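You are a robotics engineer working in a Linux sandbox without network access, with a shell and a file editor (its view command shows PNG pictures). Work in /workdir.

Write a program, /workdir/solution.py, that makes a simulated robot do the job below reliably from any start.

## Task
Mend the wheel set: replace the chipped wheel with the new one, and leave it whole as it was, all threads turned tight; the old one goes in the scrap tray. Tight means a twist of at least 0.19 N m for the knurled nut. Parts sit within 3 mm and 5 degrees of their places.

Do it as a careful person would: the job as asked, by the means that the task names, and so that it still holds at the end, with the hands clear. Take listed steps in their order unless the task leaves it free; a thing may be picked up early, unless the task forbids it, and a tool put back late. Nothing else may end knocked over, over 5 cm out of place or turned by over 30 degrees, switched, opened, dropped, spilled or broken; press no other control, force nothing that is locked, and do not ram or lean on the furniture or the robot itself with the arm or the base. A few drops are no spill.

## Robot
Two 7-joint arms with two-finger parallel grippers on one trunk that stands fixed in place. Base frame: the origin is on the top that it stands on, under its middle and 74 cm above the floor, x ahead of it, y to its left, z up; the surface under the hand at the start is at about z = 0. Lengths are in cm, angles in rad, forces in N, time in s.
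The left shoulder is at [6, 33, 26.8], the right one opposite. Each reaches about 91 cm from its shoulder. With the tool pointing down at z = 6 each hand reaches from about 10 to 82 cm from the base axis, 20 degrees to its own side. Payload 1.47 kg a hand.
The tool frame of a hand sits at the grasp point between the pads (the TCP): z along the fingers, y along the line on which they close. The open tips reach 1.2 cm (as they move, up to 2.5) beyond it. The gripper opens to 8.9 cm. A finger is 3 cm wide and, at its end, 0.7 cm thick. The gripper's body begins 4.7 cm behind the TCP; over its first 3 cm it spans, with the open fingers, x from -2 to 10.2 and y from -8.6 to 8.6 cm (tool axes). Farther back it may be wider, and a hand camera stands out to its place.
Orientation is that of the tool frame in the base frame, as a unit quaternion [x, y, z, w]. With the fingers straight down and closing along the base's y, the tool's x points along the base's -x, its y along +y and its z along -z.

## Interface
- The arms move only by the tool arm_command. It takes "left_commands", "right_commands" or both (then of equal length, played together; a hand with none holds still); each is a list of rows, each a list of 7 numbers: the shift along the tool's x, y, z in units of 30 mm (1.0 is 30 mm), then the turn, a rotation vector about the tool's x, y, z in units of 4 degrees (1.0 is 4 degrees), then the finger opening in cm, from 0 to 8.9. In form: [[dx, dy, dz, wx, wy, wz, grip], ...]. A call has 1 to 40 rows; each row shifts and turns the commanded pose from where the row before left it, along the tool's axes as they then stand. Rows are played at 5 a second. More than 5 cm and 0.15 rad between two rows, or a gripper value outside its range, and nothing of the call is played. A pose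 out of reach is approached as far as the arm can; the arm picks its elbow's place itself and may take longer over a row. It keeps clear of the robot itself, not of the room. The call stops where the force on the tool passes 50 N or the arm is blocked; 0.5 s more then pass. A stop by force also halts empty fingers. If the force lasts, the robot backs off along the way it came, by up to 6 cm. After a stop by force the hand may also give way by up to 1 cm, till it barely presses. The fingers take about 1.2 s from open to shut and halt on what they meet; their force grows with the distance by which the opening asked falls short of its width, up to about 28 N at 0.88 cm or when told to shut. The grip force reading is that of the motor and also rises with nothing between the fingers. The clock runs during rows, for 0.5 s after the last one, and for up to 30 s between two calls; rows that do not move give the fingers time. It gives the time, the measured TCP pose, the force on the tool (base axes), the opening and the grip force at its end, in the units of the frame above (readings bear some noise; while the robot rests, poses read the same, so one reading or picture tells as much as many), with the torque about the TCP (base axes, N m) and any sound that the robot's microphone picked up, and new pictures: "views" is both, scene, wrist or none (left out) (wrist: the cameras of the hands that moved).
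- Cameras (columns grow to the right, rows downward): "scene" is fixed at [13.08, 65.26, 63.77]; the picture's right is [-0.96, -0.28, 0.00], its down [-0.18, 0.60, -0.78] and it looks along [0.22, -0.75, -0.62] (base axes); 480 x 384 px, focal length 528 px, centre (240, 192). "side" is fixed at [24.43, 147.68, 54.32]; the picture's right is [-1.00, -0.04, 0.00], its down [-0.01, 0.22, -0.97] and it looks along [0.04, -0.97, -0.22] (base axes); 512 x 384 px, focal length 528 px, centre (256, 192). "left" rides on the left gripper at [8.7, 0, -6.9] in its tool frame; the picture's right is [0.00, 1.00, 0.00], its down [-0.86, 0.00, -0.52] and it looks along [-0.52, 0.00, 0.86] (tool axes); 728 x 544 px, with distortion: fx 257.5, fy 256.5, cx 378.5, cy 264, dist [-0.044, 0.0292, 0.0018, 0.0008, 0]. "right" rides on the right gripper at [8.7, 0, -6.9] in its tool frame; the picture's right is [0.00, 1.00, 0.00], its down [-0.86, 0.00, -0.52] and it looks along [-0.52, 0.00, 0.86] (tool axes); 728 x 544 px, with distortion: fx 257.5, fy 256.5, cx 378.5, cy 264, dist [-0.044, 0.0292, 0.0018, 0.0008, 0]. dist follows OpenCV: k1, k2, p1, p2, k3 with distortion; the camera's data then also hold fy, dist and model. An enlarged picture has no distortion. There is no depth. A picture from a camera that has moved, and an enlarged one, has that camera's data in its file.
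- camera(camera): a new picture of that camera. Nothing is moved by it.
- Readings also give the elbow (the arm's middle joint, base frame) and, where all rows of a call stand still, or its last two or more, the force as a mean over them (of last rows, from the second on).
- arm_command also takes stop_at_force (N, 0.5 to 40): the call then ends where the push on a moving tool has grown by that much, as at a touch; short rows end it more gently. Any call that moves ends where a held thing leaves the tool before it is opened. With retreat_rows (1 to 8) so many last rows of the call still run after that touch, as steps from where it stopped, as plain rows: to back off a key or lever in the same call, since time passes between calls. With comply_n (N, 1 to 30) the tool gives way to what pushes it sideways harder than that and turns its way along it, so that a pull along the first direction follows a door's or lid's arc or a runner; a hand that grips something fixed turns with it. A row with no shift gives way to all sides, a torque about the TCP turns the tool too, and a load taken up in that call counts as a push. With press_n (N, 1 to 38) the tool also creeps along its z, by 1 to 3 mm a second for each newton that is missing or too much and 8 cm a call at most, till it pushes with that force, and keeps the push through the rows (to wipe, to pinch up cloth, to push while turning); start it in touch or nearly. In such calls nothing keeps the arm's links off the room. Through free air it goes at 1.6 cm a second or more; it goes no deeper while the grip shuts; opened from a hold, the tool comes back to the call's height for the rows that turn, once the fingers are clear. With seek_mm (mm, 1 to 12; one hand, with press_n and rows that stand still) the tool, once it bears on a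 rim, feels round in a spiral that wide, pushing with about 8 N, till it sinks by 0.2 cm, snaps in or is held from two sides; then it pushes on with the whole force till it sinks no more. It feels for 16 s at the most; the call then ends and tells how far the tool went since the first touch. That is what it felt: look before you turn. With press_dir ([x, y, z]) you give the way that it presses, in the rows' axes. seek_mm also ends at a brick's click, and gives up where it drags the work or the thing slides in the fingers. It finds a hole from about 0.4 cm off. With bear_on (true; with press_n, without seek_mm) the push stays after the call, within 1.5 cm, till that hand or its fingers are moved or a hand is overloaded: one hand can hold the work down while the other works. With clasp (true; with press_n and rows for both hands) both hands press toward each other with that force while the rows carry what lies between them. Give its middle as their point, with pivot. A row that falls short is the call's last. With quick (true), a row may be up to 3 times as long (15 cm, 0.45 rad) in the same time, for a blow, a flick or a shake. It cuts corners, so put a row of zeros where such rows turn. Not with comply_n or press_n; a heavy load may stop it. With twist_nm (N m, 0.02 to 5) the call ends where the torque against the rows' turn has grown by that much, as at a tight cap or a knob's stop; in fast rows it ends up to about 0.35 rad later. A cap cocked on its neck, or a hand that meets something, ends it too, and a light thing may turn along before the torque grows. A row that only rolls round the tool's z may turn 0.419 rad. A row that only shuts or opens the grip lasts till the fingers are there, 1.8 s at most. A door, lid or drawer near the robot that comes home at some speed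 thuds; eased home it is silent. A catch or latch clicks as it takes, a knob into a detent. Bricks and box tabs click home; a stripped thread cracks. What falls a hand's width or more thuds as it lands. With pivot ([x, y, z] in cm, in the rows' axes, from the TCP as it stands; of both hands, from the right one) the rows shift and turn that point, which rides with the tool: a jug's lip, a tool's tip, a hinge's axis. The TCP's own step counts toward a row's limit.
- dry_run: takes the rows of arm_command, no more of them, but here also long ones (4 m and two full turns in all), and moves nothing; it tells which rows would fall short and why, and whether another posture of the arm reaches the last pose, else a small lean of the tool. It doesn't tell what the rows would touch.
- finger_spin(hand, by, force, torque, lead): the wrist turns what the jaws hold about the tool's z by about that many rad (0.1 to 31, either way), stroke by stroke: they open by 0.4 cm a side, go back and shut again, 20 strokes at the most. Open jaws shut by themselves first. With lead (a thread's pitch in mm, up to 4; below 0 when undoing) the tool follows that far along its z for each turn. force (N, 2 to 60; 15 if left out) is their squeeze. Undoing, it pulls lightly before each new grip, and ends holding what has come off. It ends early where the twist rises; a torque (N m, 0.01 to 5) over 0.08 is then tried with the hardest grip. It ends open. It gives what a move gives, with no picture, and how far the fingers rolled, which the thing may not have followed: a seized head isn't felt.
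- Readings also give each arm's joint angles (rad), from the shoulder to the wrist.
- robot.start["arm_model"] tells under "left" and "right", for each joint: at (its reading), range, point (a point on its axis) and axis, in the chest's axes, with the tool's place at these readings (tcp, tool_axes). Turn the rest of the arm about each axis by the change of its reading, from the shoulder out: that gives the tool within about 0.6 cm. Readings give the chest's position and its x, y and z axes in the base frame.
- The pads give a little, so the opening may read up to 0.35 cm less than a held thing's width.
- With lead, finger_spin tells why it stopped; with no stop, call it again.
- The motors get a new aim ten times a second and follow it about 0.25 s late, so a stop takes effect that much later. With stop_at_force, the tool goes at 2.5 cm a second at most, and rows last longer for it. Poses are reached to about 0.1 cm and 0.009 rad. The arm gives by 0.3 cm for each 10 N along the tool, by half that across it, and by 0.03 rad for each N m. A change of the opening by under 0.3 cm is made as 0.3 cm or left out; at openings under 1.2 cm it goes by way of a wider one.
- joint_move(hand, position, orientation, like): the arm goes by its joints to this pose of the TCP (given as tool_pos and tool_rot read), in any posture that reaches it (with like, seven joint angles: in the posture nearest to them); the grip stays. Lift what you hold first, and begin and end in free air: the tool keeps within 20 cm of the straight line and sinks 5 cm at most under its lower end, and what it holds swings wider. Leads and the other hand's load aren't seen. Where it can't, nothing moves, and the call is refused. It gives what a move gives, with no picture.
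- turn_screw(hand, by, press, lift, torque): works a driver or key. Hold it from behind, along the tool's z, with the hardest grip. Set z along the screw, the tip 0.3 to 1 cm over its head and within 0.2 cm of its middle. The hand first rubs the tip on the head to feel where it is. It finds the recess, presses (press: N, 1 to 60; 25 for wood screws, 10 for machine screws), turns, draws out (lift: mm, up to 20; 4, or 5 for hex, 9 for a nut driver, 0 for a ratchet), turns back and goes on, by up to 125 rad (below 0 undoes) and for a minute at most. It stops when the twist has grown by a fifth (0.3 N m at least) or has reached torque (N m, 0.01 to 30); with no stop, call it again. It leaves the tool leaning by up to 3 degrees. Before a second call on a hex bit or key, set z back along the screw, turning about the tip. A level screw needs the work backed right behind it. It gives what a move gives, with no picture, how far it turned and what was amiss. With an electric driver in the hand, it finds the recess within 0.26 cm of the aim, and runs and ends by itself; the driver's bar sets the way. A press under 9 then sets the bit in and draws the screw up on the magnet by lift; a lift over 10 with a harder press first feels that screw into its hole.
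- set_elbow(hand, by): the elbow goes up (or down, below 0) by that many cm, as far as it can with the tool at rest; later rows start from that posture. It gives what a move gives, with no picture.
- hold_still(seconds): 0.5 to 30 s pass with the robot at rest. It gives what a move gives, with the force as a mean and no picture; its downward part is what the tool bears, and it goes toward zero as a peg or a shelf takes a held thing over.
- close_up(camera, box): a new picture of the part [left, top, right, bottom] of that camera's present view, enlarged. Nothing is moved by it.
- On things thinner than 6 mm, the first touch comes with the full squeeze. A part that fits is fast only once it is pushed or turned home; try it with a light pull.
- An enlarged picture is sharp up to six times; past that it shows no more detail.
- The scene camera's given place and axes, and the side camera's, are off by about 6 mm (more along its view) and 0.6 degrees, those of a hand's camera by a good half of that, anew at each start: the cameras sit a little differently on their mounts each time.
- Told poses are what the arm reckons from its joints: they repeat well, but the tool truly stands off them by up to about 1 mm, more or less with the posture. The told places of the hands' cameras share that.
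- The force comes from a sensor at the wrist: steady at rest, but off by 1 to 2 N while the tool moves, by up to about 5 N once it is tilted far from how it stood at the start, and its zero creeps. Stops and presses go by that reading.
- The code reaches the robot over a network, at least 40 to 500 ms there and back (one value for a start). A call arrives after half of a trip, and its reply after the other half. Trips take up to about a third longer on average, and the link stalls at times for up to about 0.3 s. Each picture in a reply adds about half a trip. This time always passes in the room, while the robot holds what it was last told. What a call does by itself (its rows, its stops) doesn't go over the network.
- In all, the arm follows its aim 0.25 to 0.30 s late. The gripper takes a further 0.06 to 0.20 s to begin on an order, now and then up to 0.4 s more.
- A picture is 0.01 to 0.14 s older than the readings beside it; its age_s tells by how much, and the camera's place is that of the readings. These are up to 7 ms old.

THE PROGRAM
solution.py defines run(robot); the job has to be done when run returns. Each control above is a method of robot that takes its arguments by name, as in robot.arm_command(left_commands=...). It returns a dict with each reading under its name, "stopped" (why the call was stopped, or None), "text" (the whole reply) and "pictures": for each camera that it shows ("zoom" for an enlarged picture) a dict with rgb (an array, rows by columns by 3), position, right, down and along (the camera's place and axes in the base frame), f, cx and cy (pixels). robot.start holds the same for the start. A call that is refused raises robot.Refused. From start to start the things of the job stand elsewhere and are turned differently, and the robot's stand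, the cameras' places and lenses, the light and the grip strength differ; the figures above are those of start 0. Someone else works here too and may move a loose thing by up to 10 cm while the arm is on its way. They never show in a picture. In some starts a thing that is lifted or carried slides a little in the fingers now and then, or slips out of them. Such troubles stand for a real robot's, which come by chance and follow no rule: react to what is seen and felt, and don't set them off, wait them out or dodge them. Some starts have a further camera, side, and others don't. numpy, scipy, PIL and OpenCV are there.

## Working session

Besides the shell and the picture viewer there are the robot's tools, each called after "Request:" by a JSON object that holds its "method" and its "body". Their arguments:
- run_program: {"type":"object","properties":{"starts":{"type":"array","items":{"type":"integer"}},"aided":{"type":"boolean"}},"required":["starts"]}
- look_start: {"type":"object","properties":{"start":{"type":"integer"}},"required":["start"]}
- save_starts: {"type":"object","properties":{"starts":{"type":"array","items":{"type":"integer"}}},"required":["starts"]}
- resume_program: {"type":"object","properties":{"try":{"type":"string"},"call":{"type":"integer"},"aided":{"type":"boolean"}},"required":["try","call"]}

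Start 0 reads:
clock: 0.0
left_tool_pos: [38.98, -3.55, 31.51]
left_tool_rot: [0.0, 1.0, 0.0, 0.0]
left_force: [0.1, 0.0, -0.1]
left_ft_torque: [0.01, 0.01, 0.0]
left_opening: 8.88
left_gripper_force: 0.1
left_joint angles: [0.716, 0.044, 0.124, 1.74, -0.005, 1.358, -2.302]
left_elbow: [10.5, 28.29, 55.92]
right_tool_pos: [34.72, -36.25, 34.75]
right_tool_rot: [0.0, 1.0, 0.0, 0.0]
right_force: [0.0, 0.0, 0.0]
right_ft_torque: [0.0, 0.0, 0.0]
right_opening: 8.88
right_gripper_force: 0.1
right_joint angles: [-0.923, -0.784, 0.511, 2.243, 0.353, 1.611, 2.611]
right_elbow: [-2.5, -17.6, 50.81]
chest position: [0.0, 0.0, 26.81]
chest axes: [[1.0, 0.0, 0.0], [0.0, 1.0, 0.0], [0.0, 0.0, 1.0]]
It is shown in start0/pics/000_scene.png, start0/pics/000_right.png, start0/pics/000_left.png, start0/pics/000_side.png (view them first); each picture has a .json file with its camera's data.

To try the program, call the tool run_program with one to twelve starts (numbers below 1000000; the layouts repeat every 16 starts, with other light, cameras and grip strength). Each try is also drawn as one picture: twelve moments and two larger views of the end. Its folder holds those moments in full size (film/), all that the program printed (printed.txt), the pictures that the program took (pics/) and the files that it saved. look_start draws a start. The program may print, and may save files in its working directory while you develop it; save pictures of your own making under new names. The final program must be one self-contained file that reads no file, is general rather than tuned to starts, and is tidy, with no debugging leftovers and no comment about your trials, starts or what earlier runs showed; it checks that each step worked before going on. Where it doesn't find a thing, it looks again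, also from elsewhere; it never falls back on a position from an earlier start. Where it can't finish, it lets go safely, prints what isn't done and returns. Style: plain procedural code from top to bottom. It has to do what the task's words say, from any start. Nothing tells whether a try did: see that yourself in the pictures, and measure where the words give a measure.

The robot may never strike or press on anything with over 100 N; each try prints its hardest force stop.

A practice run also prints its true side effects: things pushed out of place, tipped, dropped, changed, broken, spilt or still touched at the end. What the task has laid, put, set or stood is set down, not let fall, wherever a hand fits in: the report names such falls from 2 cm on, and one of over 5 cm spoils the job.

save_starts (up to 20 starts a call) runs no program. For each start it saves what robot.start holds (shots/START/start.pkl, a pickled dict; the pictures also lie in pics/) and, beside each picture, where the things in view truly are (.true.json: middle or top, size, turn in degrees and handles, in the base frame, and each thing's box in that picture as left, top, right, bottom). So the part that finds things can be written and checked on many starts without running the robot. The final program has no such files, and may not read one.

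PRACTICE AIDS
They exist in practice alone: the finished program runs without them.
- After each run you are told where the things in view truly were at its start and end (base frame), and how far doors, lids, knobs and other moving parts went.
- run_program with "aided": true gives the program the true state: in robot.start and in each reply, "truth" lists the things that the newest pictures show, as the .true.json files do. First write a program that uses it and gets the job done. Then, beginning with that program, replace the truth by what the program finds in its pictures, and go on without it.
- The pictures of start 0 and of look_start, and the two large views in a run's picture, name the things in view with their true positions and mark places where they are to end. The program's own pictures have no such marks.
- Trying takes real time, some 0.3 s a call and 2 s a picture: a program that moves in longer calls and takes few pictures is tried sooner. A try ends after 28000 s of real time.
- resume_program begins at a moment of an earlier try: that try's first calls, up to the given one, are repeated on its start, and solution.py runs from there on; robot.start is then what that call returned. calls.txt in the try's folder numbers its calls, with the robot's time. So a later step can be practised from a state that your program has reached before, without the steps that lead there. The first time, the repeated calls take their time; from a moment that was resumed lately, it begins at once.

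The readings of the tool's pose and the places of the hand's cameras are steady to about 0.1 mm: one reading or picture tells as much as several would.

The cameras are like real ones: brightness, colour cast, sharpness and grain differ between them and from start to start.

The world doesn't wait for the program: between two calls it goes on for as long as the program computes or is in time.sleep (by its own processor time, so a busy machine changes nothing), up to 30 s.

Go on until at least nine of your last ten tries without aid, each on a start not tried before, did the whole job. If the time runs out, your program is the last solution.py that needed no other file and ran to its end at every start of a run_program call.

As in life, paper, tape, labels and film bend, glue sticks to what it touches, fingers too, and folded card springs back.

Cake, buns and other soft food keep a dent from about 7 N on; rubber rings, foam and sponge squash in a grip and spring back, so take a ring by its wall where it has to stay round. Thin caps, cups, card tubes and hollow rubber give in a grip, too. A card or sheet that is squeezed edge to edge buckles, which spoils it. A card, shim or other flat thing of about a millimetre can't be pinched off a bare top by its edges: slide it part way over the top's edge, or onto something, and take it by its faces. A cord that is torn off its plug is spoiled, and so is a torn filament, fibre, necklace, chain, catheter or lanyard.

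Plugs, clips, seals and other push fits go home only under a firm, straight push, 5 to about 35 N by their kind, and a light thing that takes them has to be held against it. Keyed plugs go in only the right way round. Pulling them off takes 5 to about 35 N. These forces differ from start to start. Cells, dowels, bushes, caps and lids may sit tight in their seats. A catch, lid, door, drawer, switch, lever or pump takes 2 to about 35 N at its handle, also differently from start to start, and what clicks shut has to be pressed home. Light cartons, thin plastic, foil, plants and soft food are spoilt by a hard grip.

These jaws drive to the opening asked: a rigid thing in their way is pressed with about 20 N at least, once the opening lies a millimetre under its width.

```bash
cd /workdir && ls -laR . | head -50 && cat start0/pics/*.json
```

```text
.:
total 16
drwxr-xr-x  4 agent agent 4096 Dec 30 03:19 .
drwxr-xr-x 22 root  root  4096 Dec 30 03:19 ..
drwxr-xr-x  2 agent agent 4096 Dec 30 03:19 pics
drwxr-xr-x  3 agent agent 4096 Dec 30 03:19 start0

./pics:
total 8
drwxr-xr-x 2 agent agent 4096 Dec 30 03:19 .
drwxr-xr-x 4 agent agent 4096 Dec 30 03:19 ..

./start0:
total 12
drwxr-xr-x 3 agent agent 4096 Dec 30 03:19 .
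drwxr-xr-x 4 agent agent 4096 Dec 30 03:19 ..
drwxr-xr-x 2 agent agent 4096 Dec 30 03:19 pics

./start0/pics:
total 1632
drwxr-xr-x 2 agent agent   4096 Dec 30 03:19 .
drwxr-xr-x 3 agent agent   4096 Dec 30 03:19 ..
-rw-r--r-- 1 agent agent    266 Jan  1  1970 000_left.json
-rw-r--r-- 1 agent agent 550608 Jan  1  1970 000_left.png
-rw-r--r-- 1 agent agent    271 Jan  1  1970 000_right.json
-rw-r--r-- 1 agent agent 483437 Jan  1  1970 000_right.png
-rw-r--r-- 1 agent agent    195 Jan  1  1970 000_scene.json
-rw-r--r-- 1 agent agent 282136 Jan  1  1970 000_scene.png
-rw-r--r-- 1 agent agent    196 Jan  1  1970 000_side.json
-rw-r--r-- 1 agent agent 319761 Jan  1  1970 000_side.png
{"position": [30.31, -3.55, 38.44], "right": [0.0025, 1.0, 0.0002], "down": [0.8554, -0.0023, 0.518], "along": [0.518, -0.0011, -0.8554], "f": 257.5, "cx": 378.5, "cy": 264.0, "fy": 256.5, "dist": [-0.044, 0.0292, 0.0018, 0.0008, 0], "model": "radial", "age_s": 0.1}{"position": [26.09, -36.27, 41.68], "right": [0.0015, 1.0, -0.0003], "down": [0.8552, -0.0012, 0.5184], "along": [0.5184, -0.001, -0.8552], "f": 257.5, "cx": 378.5, "cy": 264.0, "fy": 256.5, "dist": [-0.044, 0.0292, 0.0018, 0.0008, 0], "model": "radial", "age_s": 0.091}{"position": [13.08, 65.26, 63.77], "right": [-0.9587, -0.2844, 0.0], "down": [-0.1771, 0.597, -0.7824], "along": [0.2225, -0.7501, -0.6227], "f": 527.5, "cx": 240.0, "cy": 192.0, "age_s": 0.097}{"position": [24.43, 147.68, 54.32], "right": [-0.9991, -0.0423, 0.0], "down": [-0.0094, 0.2221, -0.975], "along": [0.0413, -0.9741, -0.2223], "f": 527.5, "cx": 256.0, "cy": 192.0, "age_s": 0.103}
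```

View /workdir/start0/pics/000_scene.png

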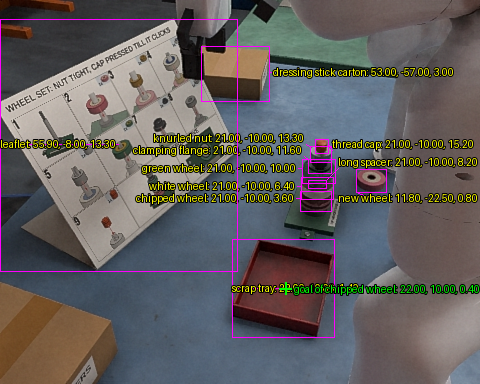

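View /workdir/start0/pics/000_right.png

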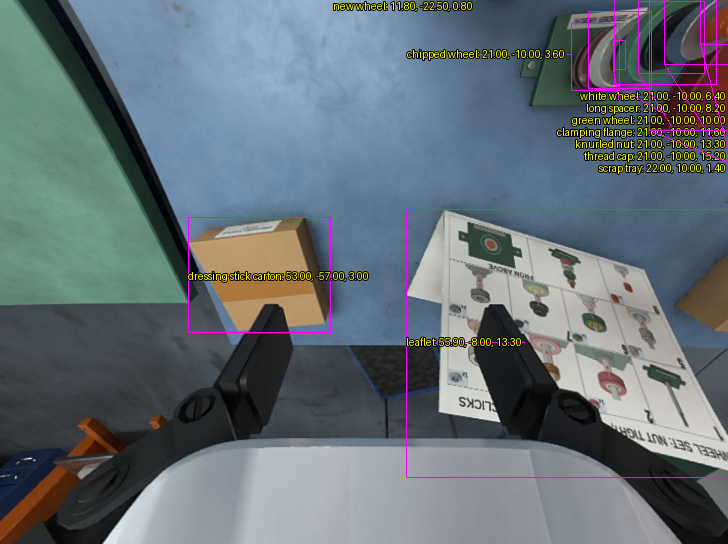

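View /workdir/start0/pics/000_left.png

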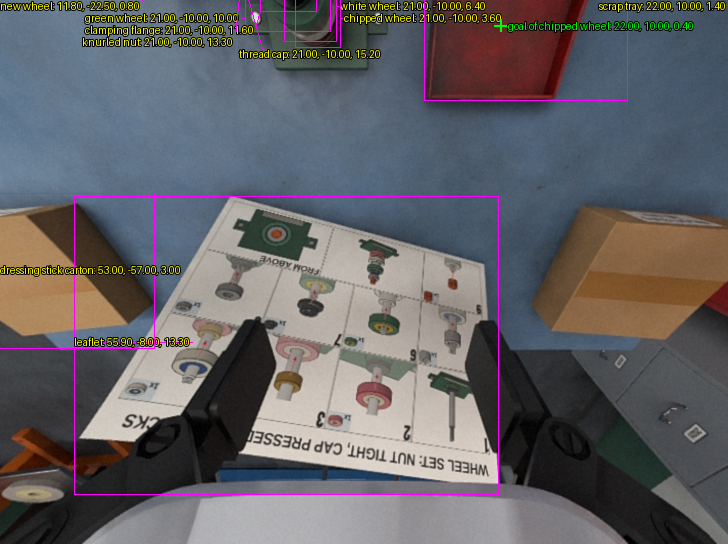

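View /workdir/start0/pics/000_side.png

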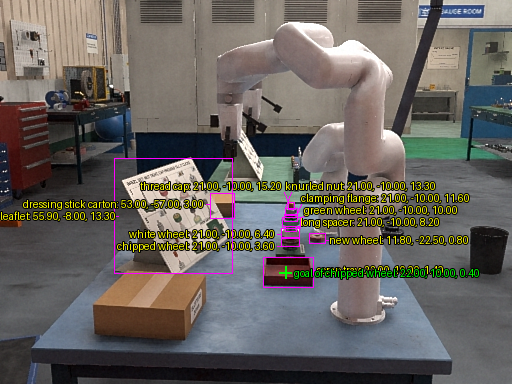

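Request:
{"method": "save_starts", "body": {"starts": [0,1,2,3,4,5,6,7,8,9,10,11,12,13,14,15]}}

```text
shots/0: start.pkl, pics/000_scene.true.json, pics/000_right.true.json, pics/000_left.true.json, pics/000_side.true.json
shots/1: start.pkl, pics/000_scene.true.json, pics/000_right.true.json, pics/000_left.true.json, pics/000_side.true.json
shots/2: start.pkl, pics/000_scene.true.json, pics/000_right.true.json, pics/000_left.true.json, pics/000_side.true.json
shots/3: start.pkl, pics/000_scene.true.json, pics/000_right.true.json, pics/000_left.true.json, pics/000_side.true.json
shots/4: start.pkl, pics/000_scene.true.json, pics/000_right.true.json, pics/000_left.true.json, pics/000_side.true.json
shots/5: start.pkl, pics/000_scene.true.json, pics/000_right.true.json, pics/000_left.true.json, pics/000_side.true.json
shots/6: start.pkl, pics/000_scene.true.json, pics/000_right.true.json, pics/000_left.true.json, pics/000_side.true.json
shots/7: start.pkl, pics/000_scene.true.json, pics/000_right.true.json, pics/000_left.true.json, pics/000_side.true.json
shots/8: start.pkl, pics/000_scene.true.json, pics/000_right.true.json, pics/000_left.true.json, pics/000_side.true.json
shots/9: start.pkl, pics/000_scene.true.json, pics/000_right.true.json, pics/000_left.true.json, pics/000_side.true.json
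shots/10: start.pkl, pics/000_scene.true.json, pics/000_right.true.json, pics/000_left.true.json, pics/000_side.true.json
shots/11: start.pkl, pics/000_scene.true.json, pics/000_right.true.json, pics/000_left.true.json, pics/000_side.true.json
shots/12: start.pkl, pics/000_scene.true.json, pics/000_right.true.json, pics/000_left.true.json, pics/000_side.true.json
shots/13: start.pkl, pics/000_scene.true.json, pics/000_right.true.json, pics/000_left.true.json, pics/000_side.true.json
shots/14: start.pkl, pics/000_scene.true.json, pics/000_right.true.json, pics/000_left.true.json, pics/000_side.true.json
shots/15: start.pkl, pics/000_scene.true.json, pics/000_right.true.json, pics/000_left.true.json, pics/000_side.true.json
```

```bash
cd /workdir && ls shots/0 shots/0/pics && cat shots/0/pics/000_scene.true.json && python3 -c "
import pickle
d=pickle.load(open('shots/0/start.pkl','rb'))
for k,v in d.items():
    if k=='pictures':
        for c,p in v.items(): print(c,{a:(b if a!='rgb' else b.shape) for a,b in p.items()})
    else: print(k,repr(v))
"; nproc; free -g; python3 -c "import cv2,scipy,numpy,sys;print(cv2.__version__,scipy.__version__,numpy.__version__,sys.version)"; pip list 2>/dev/null
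```

```text
shots/0:
pics
start.pkl

shots/0/pics:
000_left.json
000_left.png
000_left.true.json
000_right.json
000_right.png
000_right.true.json
000_scene.json
000_scene.png
000_scene.true.json
000_side.json
000_side.png
000_side.true.json
{"time_s": 0.0, "things": [{"name": "new wheel", "centre": [11.8, -22.5, 0.8], "size": [5.6, 5.6, 1.6], "yaw": 158.0, "tilt": 0, "foot_top_z": [0.0, 1.6], "box": [356, 169, 386, 192]}, {"name": "white wheel", "centre": [21.0, -10.0, 6.4], "size": [5.6, 5.6, 1.6], "yaw": -90.0, "tilt": 0, "foot_top_z": [5.6, 7.2], "box": [301, 177, 333, 199]}, {"name": "long spacer", "centre": [21.0, -10.0, 8.2], "size": [3.2, 3.2, 2.0], "yaw": -90.0, "tilt": 0, "foot_top_z": [7.2, 9.2], "box": [308, 180, 326, 188]}, {"name": "green wheel", "centre": [21.0, -10.0, 10.0], "size": [5.6, 5.6, 1.6], "yaw": -90.0, "tilt": 0, "foot_top_z": [9.2, 10.8], "box": [302, 159, 335, 183]}, {"name": "clamping flange", "centre": [21.0, -10.0, 11.6], "size": [4.0, 4.0, 1.6], "yaw": -90.0, "tilt": 0, "foot_top_z": [10.8, 12.4], "box": [308, 159, 331, 173]}, {"name": "knurled nut", "centre": [21.0, -10.0, 13.3], "size": [3.6, 3.6, 1.6], "yaw": -90.0, "tilt": 0, "foot_top_z": [12.5, 14.1], "box": [310, 146, 331, 162]}, {"name": "thread cap", "centre": [21.0, -10.0, 15.2], "size": [1.9, 1.9, 1.7], "yaw": -90.0, "tilt": 0, "foot_top_z": [14.3, 16.0], "box": [315, 139, 328, 153]}, {"name": "chipped wheel", "centre": [21.0, -10.0, 3.6], "size": [5.6, 5.6, 1.6], "yaw": -90.0, "tilt": 0, "foot_top_z": [2.8, 4.4], "box": [300, 191, 331, 211]}, {"name": "scrap tray", "top": [22.0, 10.0, 0.4], "size": [13.8, 11.8], "yaw": -90.0}, {"name": "leaflet", "centre": [55.9, -8.0, 13.3], "size": [42.0, 19.3, 26.5], "yaw": -106.0, "tilt": 0, "foot_top_z": [0.0, 26.5], "box": [0, 19, 237, 271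]}, {"name": "scrap tray", "centre": [22.0, 10.0, 1.4], "size": [15.0, 13.0, 2.8], "yaw": -90.0, "tilt": 0, "foot_top_z": [0.0, 2.8], "box": [232, 239, 334, 337]}, {"name": "dressing stick carton", "centre": [53.0, -57.0, 3.0], "size": [18.0, 20.0, 6.0], "yaw": -83.0, "tilt": 0, "foot_top_z": [0.0, 6.0], "box": [201, 46, 269, 101]}]}stopped None
text 'clock: 0.0\nleft_tool_pos: [38.98, -3.55, 31.51]\nleft_tool_rot: [0.0, 1.0, 0.0, 0.0]\nleft_force: [0.1, 0.0, -0.1]\nleft_ft_torque: [0.01, 0.01, 0.0]\nleft_opening: 8.88\nleft_gripper_force: 0.1\nleft_joint angles: [0.716, 0.044, 0.124, 1.74, -0.005, 1.358, -2.302]\nleft_elbow: [10.5, 28.29, 55.92]\nright_tool_pos: [34.72, -36.25, 34.75]\nright_tool_rot: [0.0, 1.0, 0.0, 0.0]\nright_force: [0.0, 0.0, 0.0]\nright_ft_torque: [0.0, 0.0, 0.0]\nright_opening: 8.88\nright_gripper_force: 0.1\nright_joint angles: [-0.923, -0.784, 0.511, 2.243, 0.353, 1.611, 2.611]\nright_elbow: [-2.5, -17.6, 50.81]\nchest position: [0.0, 0.0, 26.81]\nchest axes: [[1.0, 0.0, 0.0], [0.0, 1.0, 0.0], [0.0, 0.0, 1.0]]'
clock 0.0
left_tool_pos [38.98, -3.55, 31.51]
left_tool_rot [0.0, 1.0, 0.0, 0.0]
left_force [0.1, 0.0, -0.1]
left_ft_torque [0.01, 0.01, 0.0]
left_opening 8.88
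left_gripper_force 0.1
left_joint angles [0.716, 0.044, 0.124, 1.74, -0.005, 1.358, -2.302]
left_elbow [10.5, 28.29, 55.92]
right_tool_pos [34.72, -36.25, 34.75]
right_tool_rot [0.0, 1.0, 0.0, 0.0]
right_force [0.0, 0.0, 0.0]
right_ft_torque [0.0, 0.0, 0.0]
right_opening 8.88
right_gripper_force 0.1
right_joint angles [-0.923, -0.784, 0.511, 2.243, 0.353, 1.611, 2.611]
right_elbow [-2.5, -17.6, 50.81]
chest position [0.0, 0.0, 26.81]
chest axes [[1.0, 0.0, 0.0], [0.0, 1.0, 0.0], [0.0, 0.0, 1.0]]
scene {'position': array([13.08, 65.26, 63.77]), 'right': array([-0.9587, -0.2844,  0.    ]), 'down': array([-0.1771,  0.597 , -0.7824]), 'along': array([ 0.2225, -0.7501, -0.6227]), 'f': 527.5, 'cx': 240.0, 'cy': 192.0, 'age_s': 0.097, 'rgb': (384, 480, 3)}
right {'position': array([ 26.09, -36.27,  41.68]), 'right': array([ 1.5e-03,  1.0e+00, -3.0e-04]), 'down': array([ 0.8552, -0.0012,  0.5184]), 'along': array([ 0.5184, -0.001 , -0.8552]), 'f': 257.5, 'cx': 378.5, 'cy': 264.0, 'fy': 256.5, 'dist': array([-0.044 ,  0.0292,  0.0018,  0.0008,  0.    ]), 'model': 'radial', 'age_s': 0.091, 'rgb': (544, 728, 3)}
left {'position': array([30.31, -3.55, 38.44]), 'right': array([2.5e-03, 1.0e+00, 2.0e-04]), 'down': array([ 0.8554, -0.0023,  0.518 ]), 'along': array([ 0.518 , -0.0011, -0.8554]), 'f': 257.5, 'cx': 378.5, 'cy': 264.0, 'fy': 256.5, 'dist': array([-0.044 ,  0.0292,  0.0018,  0.0008,  0.    ]), 'model': 'radial', 'age_s': 0.1, 'rgb': (544, 728, 3)}
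side {'position': array([ 24.43, 147.68,  54.32]), 'right': array([-0.9991, -0.0423,  0.    ]), 'down': array([-0.0094,  0.2221, -0.975 ]), 'along': array([ 0.0413, -0.9741, -0.2223]), 'f': 527.5, 'cx': 256.0, 'cy': 192.0, 'age_s': 0.103, 'rgb': (384, 512, 3)}
arm_model {'left': {'at': [0.71593, 0.04328, 0.12409, 1.74044, -0.00559, 1.35822, -2.30122], 'range': [[-3.05433, 3.05433], [-2.02458, 2.05949], [-3.05433, 3.05433], [-0.05236, 3.15905], [-3.05433, 3.05433], [-1.65806, 3.10669], [-3.05433, 3.05433]], 'point': [[6.0, 33.0, 0.0], [6.0, 33.0, 0.0], [6.96, 32.17, 29.28], [10.46, 28.26, 29.05], [33.9, 2.12, 29.4], [33.9, 2.12, 29.4], [38.97, -3.55, 19.7]], 'axis': [[0.0, 0.0, -1.0], [0.6563, 0.7545, 0.0], [-0.0326, 0.0284, -0.9991], [0.7446, 0.6675, -0.0054], [-0.6517, 0.7286, 0.211], [0.7453, 0.6667, 0.0], [0.0, 0.0, 1.0]], 'slides': [False, False, False, False, False, False, False], 'tcp': [38.97, -3.55, 4.72], 'tool_axes': [[-1.0, 0.0007, 0.0], [0.0007, 1.0, 0.0], [0.0, 0.0, -1.0]]}, 'right': {'at': [-0.92363, -0.78313, 0.51103, 2.2431, 0.35273, 1.61059, 2.61084], 'range': [[-3.05433, 3.05433], [-2.02458, 2.05949], [-3.05433, 3.05433], [-0.05236, 3.15905], [-3.05433, 3.05433], [-1.65806, 3.10669], [-3.05433, 3.05433]], 'point': [[6.0, -33.0, 0.0], [6.0, -33.0, 0.0], [-6.46, -16.51, 20.77], [-2.46, -17.55, 24.0], [28.16, -32.41, 32.64], [28.16, -32.41, 32.64], [34.72, -36.26, 22.94]], 'axis': [[0.0, 0.0, 1.0], [0.7978, 0.6029, 0.0], [-0.4254, 0.5628, 0.7087], [0.4869, 0.8024, -0.345], [0.8618, -0.5057, 0.0401], [0.5061, 0.8625, 0.0001], [0.0004, -0.0001, -1.0]], 'slides': [False, False, False, False, False, False, False], 'tcp': [34.73, -36.26, 7.96], 'tool_axes': [[-1.0, -0.0002, -0.0004], [-0.0002, 1.0, -0.0001], [0.0004, -0.0001, -1.0]]}}
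2
               total        used        free      shared  buff/cache   available
Mem:               3           0           3           0           0           3
Swap:              0           0           0
4.12.0 1.16.1 2.3.5 3.13.15 (main, Aug  5 2026, 12:25:43) [GCC 15.3.0]
```

```bash
cd /workdir && python3 -c "
import json,pickle
for s in range(16):
    seen={}
    for c in ['scene','side','left','right']:
        try: t=json.load(open(f'shots/{s}/pics/000_{c}.true.json'))
        except Exception as e: print('no',c); continue
        for th in t['things']:
            if 'centre' in th: seen[th['name']]=th
    d=pickle.load(open(f'shots/{s}/start.pkl','rb'))
    print('==',s,d['left_tool_pos'],d['right_tool_pos'],d['chest position'],d['pictures']['scene']['position'], list(d['pictures']))
    for n,th in sorted(seen.items(),key=lambda kv:(kv[1]['centre'][0],kv[1]['centre'][2])): print('   ',n,th['centre'],th['size'],th['yaw'],th['foot_top_z'])
"
python3 -c "
from PIL import Image
W=Image.new('RGB',(480*4,384*4))
for s in range(16):
    W.paste(Image.open(f'/workdir/shots/{s}/pics/000_scene.png'),(480*(s%4),384*(s//4)))
W.save('/workdir/m.png')
"
```

```text
== 0 [38.98, -3.55, 31.51] [34.72, -36.25, 34.75] [0.0, 0.0, 26.81] [13.08 65.26 63.77] ['scene', 'right', 'left', 'side']
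    new wheel [11.8, -22.5, 0.8] [5.6, 5.6, 1.6] 158.0 [0.0, 1.6]
    chipped wheel [21.0, -10.0, 3.6] [5.6, 5.6, 1.6] -90.0 [2.8, 4.4]
    white wheel [21.0, -10.0, 6.4] [5.6, 5.6, 1.6] -90.0 [5.6, 7.2]
    long spacer [21.0, -10.0, 8.2] [3.2, 3.2, 2.0] -90.0 [7.2, 9.2]
    green wheel [21.0, -10.0, 10.0] [5.6, 5.6, 1.6] -90.0 [9.2, 10.8]
    clamping flange [21.0, -10.0, 11.6] [4.0, 4.0, 1.6] -90.0 [10.8, 12.4]
    knurled nut [21.0, -10.0, 13.3] [3.6, 3.6, 1.6] -90.0 [12.5, 14.1]
    thread cap [21.0, -10.0, 15.2] [1.9, 1.9, 1.7] -90.0 [14.3, 16.0]
    scrap tray [22.0, 10.0, 1.4] [15.0, 13.0, 2.8] -90.0 [0.0, 2.8]
    dressing stick carton [53.0, -57.0, 3.0] [18.0, 20.0, 6.0] -83.0 [0.0, 6.0]
    leaflet [55.9, -8.0, 13.3] [42.0, 19.3, 26.5] -106.0 [0.0, 26.5]
== 1 [31.73, -4.41, 38.74] [43.15, -47.53, 39.58] [-0.0, 0.01, 26.78] [16.58 51.94 63.19] ['scene', 'right', 'left', 'side']
    chipped wheel [21.0, -20.0, 3.6] [5.6, 5.6, 1.6] -90.0 [2.8, 4.4]
    white wheel [21.0, -20.0, 6.4] [5.6, 5.6, 1.6] -90.0 [5.6, 7.2]
    long spacer [21.0, -20.0, 8.2] [3.2, 3.2, 2.0] -90.0 [7.2, 9.2]
    green wheel [21.0, -20.0, 10.0] [5.6, 5.6, 1.6] -90.0 [9.2, 10.8]
    clamping flange [21.0, -20.0, 11.6] [4.0, 4.0, 1.6] -90.0 [10.8, 12.4]
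    knurled nut [21.0, -20.0, 13.3] [3.6, 3.6, 1.6] -90.0 [12.5, 14.1]
    thread cap [21.0, -20.0, 15.2] [1.9, 1.9, 1.7] -90.0 [14.3, 16.0]
    scrap tray [22.0, 0.0, 1.4] [15.0, 13.0, 2.8] -90.0 [0.0, 2.8]
    new wheel [32.7, -25.3, 0.8] [5.6, 5.6, 1.6] 74.0 [0.0, 1.6]
    dressing stick carton [53.0, -67.0, 3.0] [18.0, 20.0, 6.0] -83.0 [0.0, 6.0]
    leaflet [56.4, -25.5, 13.3] [42.0, 19.3, 26.5] -108.0 [0.0, 26.5]
== 2 [39.13, 1.1, 42.15] [35.39, -35.83, 34.19] [-0.01, -0.01, 26.8] [ -5.3  -11.85 102.74] ['scene', 'right', 'left', 'side']
    new wheel [15.1, -18.8, 0.8] [5.6, 5.6, 1.6] 159.0 [0.0, 1.6]
    chipped wheel [21.0, -10.0, 3.6] [5.6, 5.6, 1.6] -90.0 [2.8, 4.4]
    short spacer [21.0, -10.0, 5.0] [3.2, 3.2, 1.2] -90.0 [4.4, 5.6]
    white wheel [21.0, -10.0, 6.4] [5.6, 5.6, 1.6] -90.0 [5.6, 7.2]
    long spacer [21.0, -10.0, 8.2] [3.2, 3.2, 2.0] -90.0 [7.2, 9.2]
    green wheel [21.0, -10.0, 10.0] [5.6, 5.6, 1.6] -90.0 [9.2, 10.8]
    clamping flange [21.0, -10.0, 11.6] [4.0, 4.0, 1.6] -90.0 [10.8, 12.4]
    knurled nut [21.0, -10.0, 13.3] [3.6, 3.6, 1.6] -90.0 [12.5, 14.1]
    thread cap [21.0, -10.0, 15.2] [1.9, 1.9, 1.7] -90.0 [14.3, 16.0]
    leaflet [51.3, -13.8, 13.3] [42.0, 19.3, 26.5] -82.0 [0.0, 26.5]
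    dressing stick carton [53.0, -57.0, 3.0] [18.0, 20.0, 6.0] -83.0 [0.0, 6.0]
== 3 [39.14, 1.06, 40.47] [39.37, -48.51, 34.48] [0.0, 0.01, 26.81] [-40.33  32.44  69.89] ['scene', 'right', 'left', 'side']
    new wheel [12.9, -23.2, 0.8] [5.6, 5.6, 1.6] -68.0 [0.0, 1.6]
    chipped wheel [21.0, -10.0, 3.6] [5.6, 5.6, 1.6] -90.0 [2.8, 4.4]
    short spacer [21.0, -10.0, 5.0] [3.2, 3.2, 1.2] -90.0 [4.4, 5.6]
    white wheel [21.0, -10.0, 6.4] [5.6, 5.6, 1.6] -90.0 [5.6, 7.2]
    long spacer [21.0, -10.0, 8.2] [3.2, 3.2, 2.0] -90.0 [7.2, 9.2]
    green wheel [21.0, -10.0, 10.0] [5.6, 5.6, 1.6] -90.0 [9.2, 10.8]
    clamping flange [21.0, -10.0, 11.6] [4.0, 4.0, 1.6] -90.0 [10.8, 12.4]
    knurled nut [21.0, -10.0, 13.3] [3.6, 3.6, 1.6] -90.0 [12.5, 14.1]
    thread cap [21.0, -10.0, 15.2] [1.9, 1.9, 1.7] -90.0 [14.3, 16.0]
    scrap tray [22.0, 10.0, 1.4] [15.0, 13.0, 2.8] -90.0 [0.0, 2.8]
    leaflet [48.2, -7.5, 13.3] [42.0, 19.3, 26.5] -79.0 [0.0, 26.5]
    dressing stick carton [53.0, -57.0, 3.0] [18.0, 20.0, 6.0] -83.0 [0.0, 6.0]
== 4 [38.99, 3.64, 31.54] [35.66, -29.47, 35.15] [-0.02, 0.01, 26.82] [  1.9   -8.2  102.86] ['scene', 'right', 'left', 'side']
    chipped wheel [21.0, -10.0, 3.6] [5.6, 5.6, 1.6] -90.0 [2.8, 4.4]
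    white wheel [21.0, -10.0, 6.4] [5.6, 5.6, 1.6] -90.0 [5.6, 7.2]
    long spacer [21.0, -10.0, 8.2] [3.2, 3.2, 2.0] -90.0 [7.2, 9.2]
    green wheel [21.0, -10.0, 10.0] [5.6, 5.6, 1.6] -90.0 [9.2, 10.8]
    clamping flange [21.0, -10.0, 11.6] [4.0, 4.0, 1.6] -90.0 [10.8, 12.4]
    knurled nut [21.0, -10.0, 13.3] [3.6, 3.6, 1.6] -90.0 [12.5, 14.1]
    thread cap [21.0, -10.0, 15.2] [1.9, 1.9, 1.7] -90.0 [14.3, 16.0]
    scrap tray [22.0, 10.0, 1.4] [15.0, 13.0, 2.8] -90.0 [0.0, 2.8]
    new wheel [23.7, -23.1, 0.8] [5.6, 5.6, 1.6] 59.0 [0.0, 1.6]
    leaflet [54.5, -22.4, 13.3] [42.0, 19.3, 26.5] -100.0 [0.0, 26.5]
== 5 [32.01, -1.37, 44.43] [33.89, -51.8, 37.39] [-0.0, -0.0, 26.79] [-15.08  -4.75 100.13] ['scene', 'right', 'left', 'side']
    chipped wheel [16.0, -15.0, 3.6] [5.6, 5.6, 1.6] -90.0 [2.8, 4.4]
    white wheel [16.0, -15.0, 6.4] [5.6, 5.6, 1.6] -90.0 [5.6, 7.2]
    long spacer [16.0, -15.0, 8.2] [3.2, 3.2, 2.0] -90.0 [7.2, 9.2]
    green wheel [16.0, -15.0, 10.0] [5.6, 5.6, 1.6] -90.0 [9.2, 10.8]
    clamping flange [16.0, -15.0, 11.6] [4.0, 4.0, 1.6] -90.0 [10.8, 12.4]
    knurled nut [16.0, -15.0, 13.3] [3.6, 3.6, 1.6] -90.0 [12.5, 14.1]
    thread cap [16.0, -15.0, 15.2] [1.9, 1.9, 1.7] -90.0 [14.3, 16.0]
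    new wheel [25.7, -13.1, 0.8] [5.6, 5.6, 1.6] -143.0 [0.0, 1.6]
    leaflet [46.5, -13.9, 13.3] [42.0, 19.3, 26.5] -82.0 [0.0, 26.5]
    dressing stick carton [48.0, -62.0, 3.0] [18.0, 20.0, 6.0] -83.0 [0.0, 6.0]
== 6 [39.11, 1.85, 41.72] [39.63, -41.79, 38.86] [-0.01, 0.0, 26.8] [ 86.55 -51.13  69.62] ['scene', 'right', 'left', 'side']
    chipped wheel [21.0, -10.0, 3.6] [5.6, 5.6, 1.6] -90.0 [2.8, 4.4]
    short spacer [21.0, -10.0, 5.0] [3.2, 3.2, 1.2] -90.0 [4.4, 5.6]
    white wheel [21.0, -10.0, 6.4] [5.6, 5.6, 1.6] -90.0 [5.6, 7.2]
    long spacer [21.0, -10.0, 8.2] [3.2, 3.2, 2.0] -90.0 [7.2, 9.2]
    green wheel [21.0, -10.0, 10.0] [5.6, 5.6, 1.6] -90.0 [9.2, 10.8]
    clamping flange [21.0, -10.0, 11.6] [4.0, 4.0, 1.6] -90.0 [10.8, 12.4]
    knurled nut [21.0, -10.0, 13.3] [3.6, 3.6, 1.6] -90.0 [12.5, 14.1]
    thread cap [21.0, -10.0, 15.2] [1.9, 1.9, 1.7] -90.0 [14.3, 16.0]
    new wheel [27.3, -22.7, 0.8] [5.6, 5.6, 1.6] -70.0 [0.0, 1.6]
    dressing stick carton [53.0, -57.0, 3.0] [18.0, 20.0, 6.0] -83.0 [0.0, 6.0]
    leaflet [61.0, -1.0, 13.3] [42.0, 19.3, 26.5] -92.0 [0.0, 26.5]
== 7 [31.86, 2.82, 40.11] [42.96, -45.14, 36.76] [-0.01, 0.01, 26.8] [-10.1  -16.02 109.21] ['scene', 'right', 'left', 'side']
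    new wheel [8.9, -14.0, 0.8] [5.6, 5.6, 1.6] 57.0 [0.0, 1.6]
    chipped wheel [21.0, -10.0, 3.6] [5.6, 5.6, 1.6] -90.0 [2.8, 4.4]
    short spacer [21.0, -10.0, 5.0] [3.2, 3.2, 1.2] -90.0 [4.4, 5.6]
    white wheel [21.0, -10.0, 6.4] [5.6, 5.6, 1.6] -90.0 [5.6, 7.2]
    long spacer [21.0, -10.0, 8.2] [3.2, 3.2, 2.0] -90.0 [7.2, 9.2]
    green wheel [21.0, -10.0, 10.0] [5.6, 5.6, 1.6] -90.0 [9.2, 10.8]
    clamping flange [21.0, -10.0, 11.6] [4.0, 4.0, 1.6] -90.0 [10.8, 12.4]
    knurled nut [21.0, -10.0, 13.3] [3.6, 3.6, 1.6] -90.0 [12.5, 14.1]
    thread cap [21.0, -10.0, 15.2] [1.9, 1.9, 1.7] -90.0 [14.3, 16.0]
    scrap tray [22.0, 10.0, 1.4] [15.0, 13.0, 2.8] -90.0 [0.0, 2.8]
    leaflet [45.2, 1.5, 13.3] [42.0, 19.3, 26.5] -90.0 [0.0, 26.5]
    dressing stick carton [53.0, -57.0, 3.0] [18.0, 20.0, 6.0] -83.0 [0.0, 6.0]
== 8 [31.5, -5.76, 42.73] [42.49, -47.53, 41.44] [-0.01, 0.01, 26.81] [ 66.87 -41.98  90.9 ] ['scene', 'right', 'left', 'side']
    chipped wheel [16.0, -15.0, 3.6] [5.6, 5.6, 1.6] -90.0 [2.8, 4.4]
    white wheel [16.0, -15.0, 6.4] [5.6, 5.6, 1.6] -90.0 [5.6, 7.2]
    long spacer [16.0, -15.0, 8.2] [3.2, 3.2, 2.0] -90.0 [7.2, 9.2]
    green wheel [16.0, -15.0, 10.0] [5.6, 5.6, 1.6] -90.0 [9.2, 10.8]
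    clamping flange [16.0, -15.0, 11.6] [4.0, 4.0, 1.6] -90.0 [10.8, 12.4]
    knurled nut [16.0, -15.0, 13.3] [3.6, 3.6, 1.6] -90.0 [12.5, 14.1]
    thread cap [16.0, -15.0, 15.2] [1.9, 1.9, 1.7] -90.0 [14.3, 16.0]
    new wheel [24.8, -9.9, 0.8] [5.6, 5.6, 1.6] 106.0 [0.0, 1.6]
    leaflet [45.2, -9.3, 13.3] [42.0, 19.3, 26.5] -101.0 [0.0, 26.5]
    dressing stick carton [48.0, -62.0, 3.0] [18.0, 20.0, 6.0] -83.0 [0.0, 6.0]
== 9 [39.16, -2.21, 37.81] [42.37, -46.5, 40.69] [-0.01, 0.0, 26.81] [-21.65  35.2   79.37] ['scene', 'right', 'left', 'side']
    chipped wheel [16.0, -15.0, 3.6] [5.6, 5.6, 1.6] -90.0 [2.8, 4.4]
    short spacer [16.0, -15.0, 5.0] [3.2, 3.2, 1.2] -90.0 [4.4, 5.6]
    white wheel [16.0, -15.0, 6.4] [5.6, 5.6, 1.6] -90.0 [5.6, 7.2]
    long spacer [16.0, -15.0, 8.2] [3.2, 3.2, 2.0] -90.0 [7.2, 9.2]
    green wheel [16.0, -15.0, 10.0] [5.6, 5.6, 1.6] -90.0 [9.2, 10.8]
    clamping flange [16.0, -15.0, 11.6] [4.0, 4.0, 1.6] -90.0 [10.8, 12.4]
    knurled nut [16.0, -15.0, 13.3] [3.6, 3.6, 1.6] -90.0 [12.5, 14.1]
    thread cap [16.0, -15.0, 15.2] [1.9, 1.9, 1.7] -90.0 [14.3, 16.0]
    scrap tray [17.0, 5.0, 1.4] [15.0, 13.0, 2.8] -90.0 [0.0, 2.8]
    new wheel [30.2, -20.4, 0.8] [5.6, 5.6, 1.6] 67.0 [0.0, 1.6]
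    dressing stick carton [48.0, -62.0, 3.0] [18.0, 20.0, 6.0] -83.0 [0.0, 6.0]
    leaflet [51.5, -15.9, 13.3] [42.0, 19.3, 26.5] -100.0 [0.0, 26.5]
== 10 [39.14, -0.43, 39.29] [40.3, -41.12, 35.57] [-0.03, 0.01, 26.79] [28.63 62.31 76.16] ['scene', 'right', 'left', 'side']
    new wheel [2.1, -21.3, 0.8] [5.6, 5.6, 1.6] -54.0 [0.0, 1.6]
    chipped wheel [21.0, -10.0, 3.6] [5.6, 5.6, 1.6] -90.0 [2.8, 4.4]
    short spacer [21.0, -10.0, 5.0] [3.2, 3.2, 1.2] -90.0 [4.4, 5.6]
    white wheel [21.0, -10.0, 6.4] [5.6, 5.6, 1.6] -90.0 [5.6, 7.2]
    long spacer [21.0, -10.0, 8.2] [3.2, 3.2, 2.0] -90.0 [7.2, 9.2]
    green wheel [21.0, -10.0, 10.0] [5.6, 5.6, 1.6] -90.0 [9.2, 10.8]
    clamping flange [21.0, -10.0, 11.6] [4.0, 4.0, 1.6] -90.0 [10.8, 12.4]
    knurled nut [21.0, -10.0, 13.3] [3.6, 3.6, 1.6] -90.0 [12.5, 14.1]
    thread cap [21.0, -10.0, 15.2] [1.9, 1.9, 1.7] -90.0 [14.3, 16.0]
    scrap tray [22.0, 10.0, 1.4] [15.0, 13.0, 2.8] -90.0 [0.0, 2.8]
    dressing stick carton [53.0, -57.0, 3.0] [18.0, 20.0, 6.0] -83.0 [0.0, 6.0]
    leaflet [54.1, -3.1, 13.3] [42.0, 19.3, 26.5] -110.0 [0.0, 26.5]
== 11 [39.04, -2.67, 37.95] [27.1, -28.27, 42.97] [-0.01, -0.01, 26.8] [ -6.38 -47.43  84.69] ['scene', 'right', 'left', 'side']
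    chipped wheel [21.0, -10.0, 3.6] [5.6, 5.6, 1.6] -90.0 [2.8, 4.4]
    short spacer [21.0, -10.0, 5.0] [3.2, 3.2, 1.2] -90.0 [4.4, 5.6]
    white wheel [21.0, -10.0, 6.4] [5.6, 5.6, 1.6] -90.0 [5.6, 7.2]
    long spacer [21.0, -10.0, 8.2] [3.2, 3.2, 2.0] -90.0 [7.2, 9.2]
    green wheel [21.0, -10.0, 10.0] [5.6, 5.6, 1.6] -90.0 [9.2, 10.8]
    clamping flange [21.0, -10.0, 11.6] [4.0, 4.0, 1.6] -90.0 [10.8, 12.4]
    knurled nut [21.0, -10.0, 13.3] [3.6, 3.6, 1.6] -90.0 [12.5, 14.1]
    thread cap [21.0, -10.0, 15.2] [1.9, 1.9, 1.7] -90.0 [14.3, 16.0]
    scrap tray [22.0, 10.0, 1.4] [15.0, 13.0, 2.8] -90.0 [0.0, 2.8]
    new wheel [22.1, -24.6, 0.8] [5.6, 5.6, 1.6] 177.0 [0.0, 1.6]
    leaflet [44.2, 3.4, 13.3] [42.0, 19.3, 26.5] -89.0 [0.0, 26.5]
== 12 [39.15, 1.12, 39.47] [34.57, -30.65, 40.07] [0.02, 0.02, 26.8] [34.96 55.28 79.49] ['scene', 'right', 'left', 'side']
    new wheel [8.0, -17.0, 0.8] [5.6, 5.6, 1.6] 49.0 [0.0, 1.6]
    chipped wheel [21.0, -10.0, 3.6] [5.6, 5.6, 1.6] -90.0 [2.8, 4.4]
    white wheel [21.0, -10.0, 6.4] [5.6, 5.6, 1.6] -90.0 [5.6, 7.2]
    long spacer [21.0, -10.0, 8.2] [3.2, 3.2, 2.0] -90.0 [7.2, 9.2]
    green wheel [21.0, -10.0, 10.0] [5.6, 5.6, 1.6] -90.0 [9.2, 10.8]
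    clamping flange [21.0, -10.0, 11.6] [4.0, 4.0, 1.6] -90.0 [10.8, 12.4]
    knurled nut [21.0, -10.0, 13.3] [3.6, 3.6, 1.6] -90.0 [12.5, 14.1]
    thread cap [21.0, -10.0, 15.2] [1.9, 1.9, 1.7] -90.0 [14.3, 16.0]
    scrap tray [22.0, 10.0, 1.4] [15.0, 13.0, 2.8] -90.0 [0.0, 2.8]
    leaflet [53.7, -18.9, 13.3] [42.0, 19.3, 26.5] -92.0 [0.0, 26.5]
== 13 [38.68, -5.99, 31.57] [35.92, -53.07, 36.2] [0.0, -0.01, 26.8] [46.63 48.43 72.04] ['scene', 'right', 'left', 'side']
    chipped wheel [21.0, -15.0, 3.6] [5.6, 5.6, 1.6] -90.0 [2.8, 4.4]
    short spacer [21.0, -15.0, 5.0] [3.2, 3.2, 1.2] -90.0 [4.4, 5.6]
    white wheel [21.0, -15.0, 6.4] [5.6, 5.6, 1.6] -90.0 [5.6, 7.2]
    long spacer [21.0, -15.0, 8.2] [3.2, 3.2, 2.0] -90.0 [7.2, 9.2]
    green wheel [21.0, -15.0, 10.0] [5.6, 5.6, 1.6] -90.0 [9.2, 10.8]
    clamping flange [21.0, -15.0, 11.6] [4.0, 4.0, 1.6] -90.0 [10.8, 12.4]
    knurled nut [21.0, -15.0, 13.3] [3.6, 3.6, 1.6] -90.0 [12.5, 14.1]
    thread cap [21.0, -15.0, 15.2] [1.9, 1.9, 1.7] -90.0 [14.3, 16.0]
    scrap tray [22.0, 5.0, 1.4] [15.0, 13.0, 2.8] -90.0 [0.0, 2.8]
    new wheel [32.2, -24.3, 0.8] [5.6, 5.6, 1.6] 104.0 [0.0, 1.6]
    dressing stick carton [53.0, -62.0, 3.0] [18.0, 20.0, 6.0] -83.0 [0.0, 6.0]
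    leaflet [59.0, -9.4, 13.3] [42.0, 19.3, 26.5] -100.0 [0.0, 26.5]
== 14 [38.98, -3.59, 31.58] [34.43, -44.89, 34.62] [-0.01, -0.0, 26.81] [ 65.38 -61.85  76.97] ['scene', 'right', 'left', 'side']
    chipped wheel [21.0, -15.0, 3.6] [5.6, 5.6, 1.6] -90.0 [2.8, 4.4]
    white wheel [21.0, -15.0, 6.4] [5.6, 5.6, 1.6] -90.0 [5.6, 7.2]
    long spacer [21.0, -15.0, 8.2] [3.2, 3.2, 2.0] -90.0 [7.2, 9.2]
    green wheel [21.0, -15.0, 10.0] [5.6, 5.6, 1.6] -90.0 [9.2, 10.8]
    clamping flange [21.0, -15.0, 11.6] [4.0, 4.0, 1.6] -90.0 [10.8, 12.4]
    knurled nut [21.0, -15.0, 13.3] [3.6, 3.6, 1.6] -90.0 [12.5, 14.1]
    thread cap [21.0, -15.0, 15.2] [1.9, 1.9, 1.7] -90.0 [14.3, 16.0]
    scrap tray [22.0, 5.0, 1.4] [15.0, 13.0, 2.8] -90.0 [0.0, 2.8]
    new wheel [26.9, -35.3, 0.8] [5.6, 5.6, 1.6] 84.0 [0.0, 1.6]
    dressing stick carton [53.0, -62.0, 3.0] [18.0, 20.0, 6.0] -83.0 [0.0, 6.0]
    leaflet [53.9, -19.1, 13.3] [42.0, 19.3, 26.5] -107.0 [0.0, 26.5]
== 15 [46.22, 1.25, 38.25] [35.96, -41.65, 42.7] [0.02, 0.0, 26.78] [ -7.67 -14.08  99.4 ] ['scene', 'right', 'left', 'side']
    chipped wheel [21.0, -10.0, 3.6] [5.6, 5.6, 1.6] -90.0 [2.8, 4.4]
    short spacer [21.0, -10.0, 5.0] [3.2, 3.2, 1.2] -90.0 [4.4, 5.6]
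    white wheel [21.0, -10.0, 6.4] [5.6, 5.6, 1.6] -90.0 [5.6, 7.2]
    long spacer [21.0, -10.0, 8.2] [3.2, 3.2, 2.0] -90.0 [7.2, 9.2]
    green wheel [21.0, -10.0, 10.0] [5.6, 5.6, 1.6] -90.0 [9.2, 10.8]
    clamping flange [21.0, -10.0, 11.6] [4.0, 4.0, 1.6] -90.0 [10.8, 12.4]
    knurled nut [21.0, -10.0, 13.3] [3.6, 3.6, 1.6] -90.0 [12.5, 14.1]
    thread cap [21.0, -10.0, 15.2] [1.9, 1.9, 1.7] -90.0 [14.3, 16.0]
    new wheel [28.5, -25.5, 0.8] [5.6, 5.6, 1.6] 3.0 [0.0, 1.6]
    leaflet [58.3, -17.4, 13.3] [42.0, 19.3, 26.5] -93.0 [0.0, 26.5]
```

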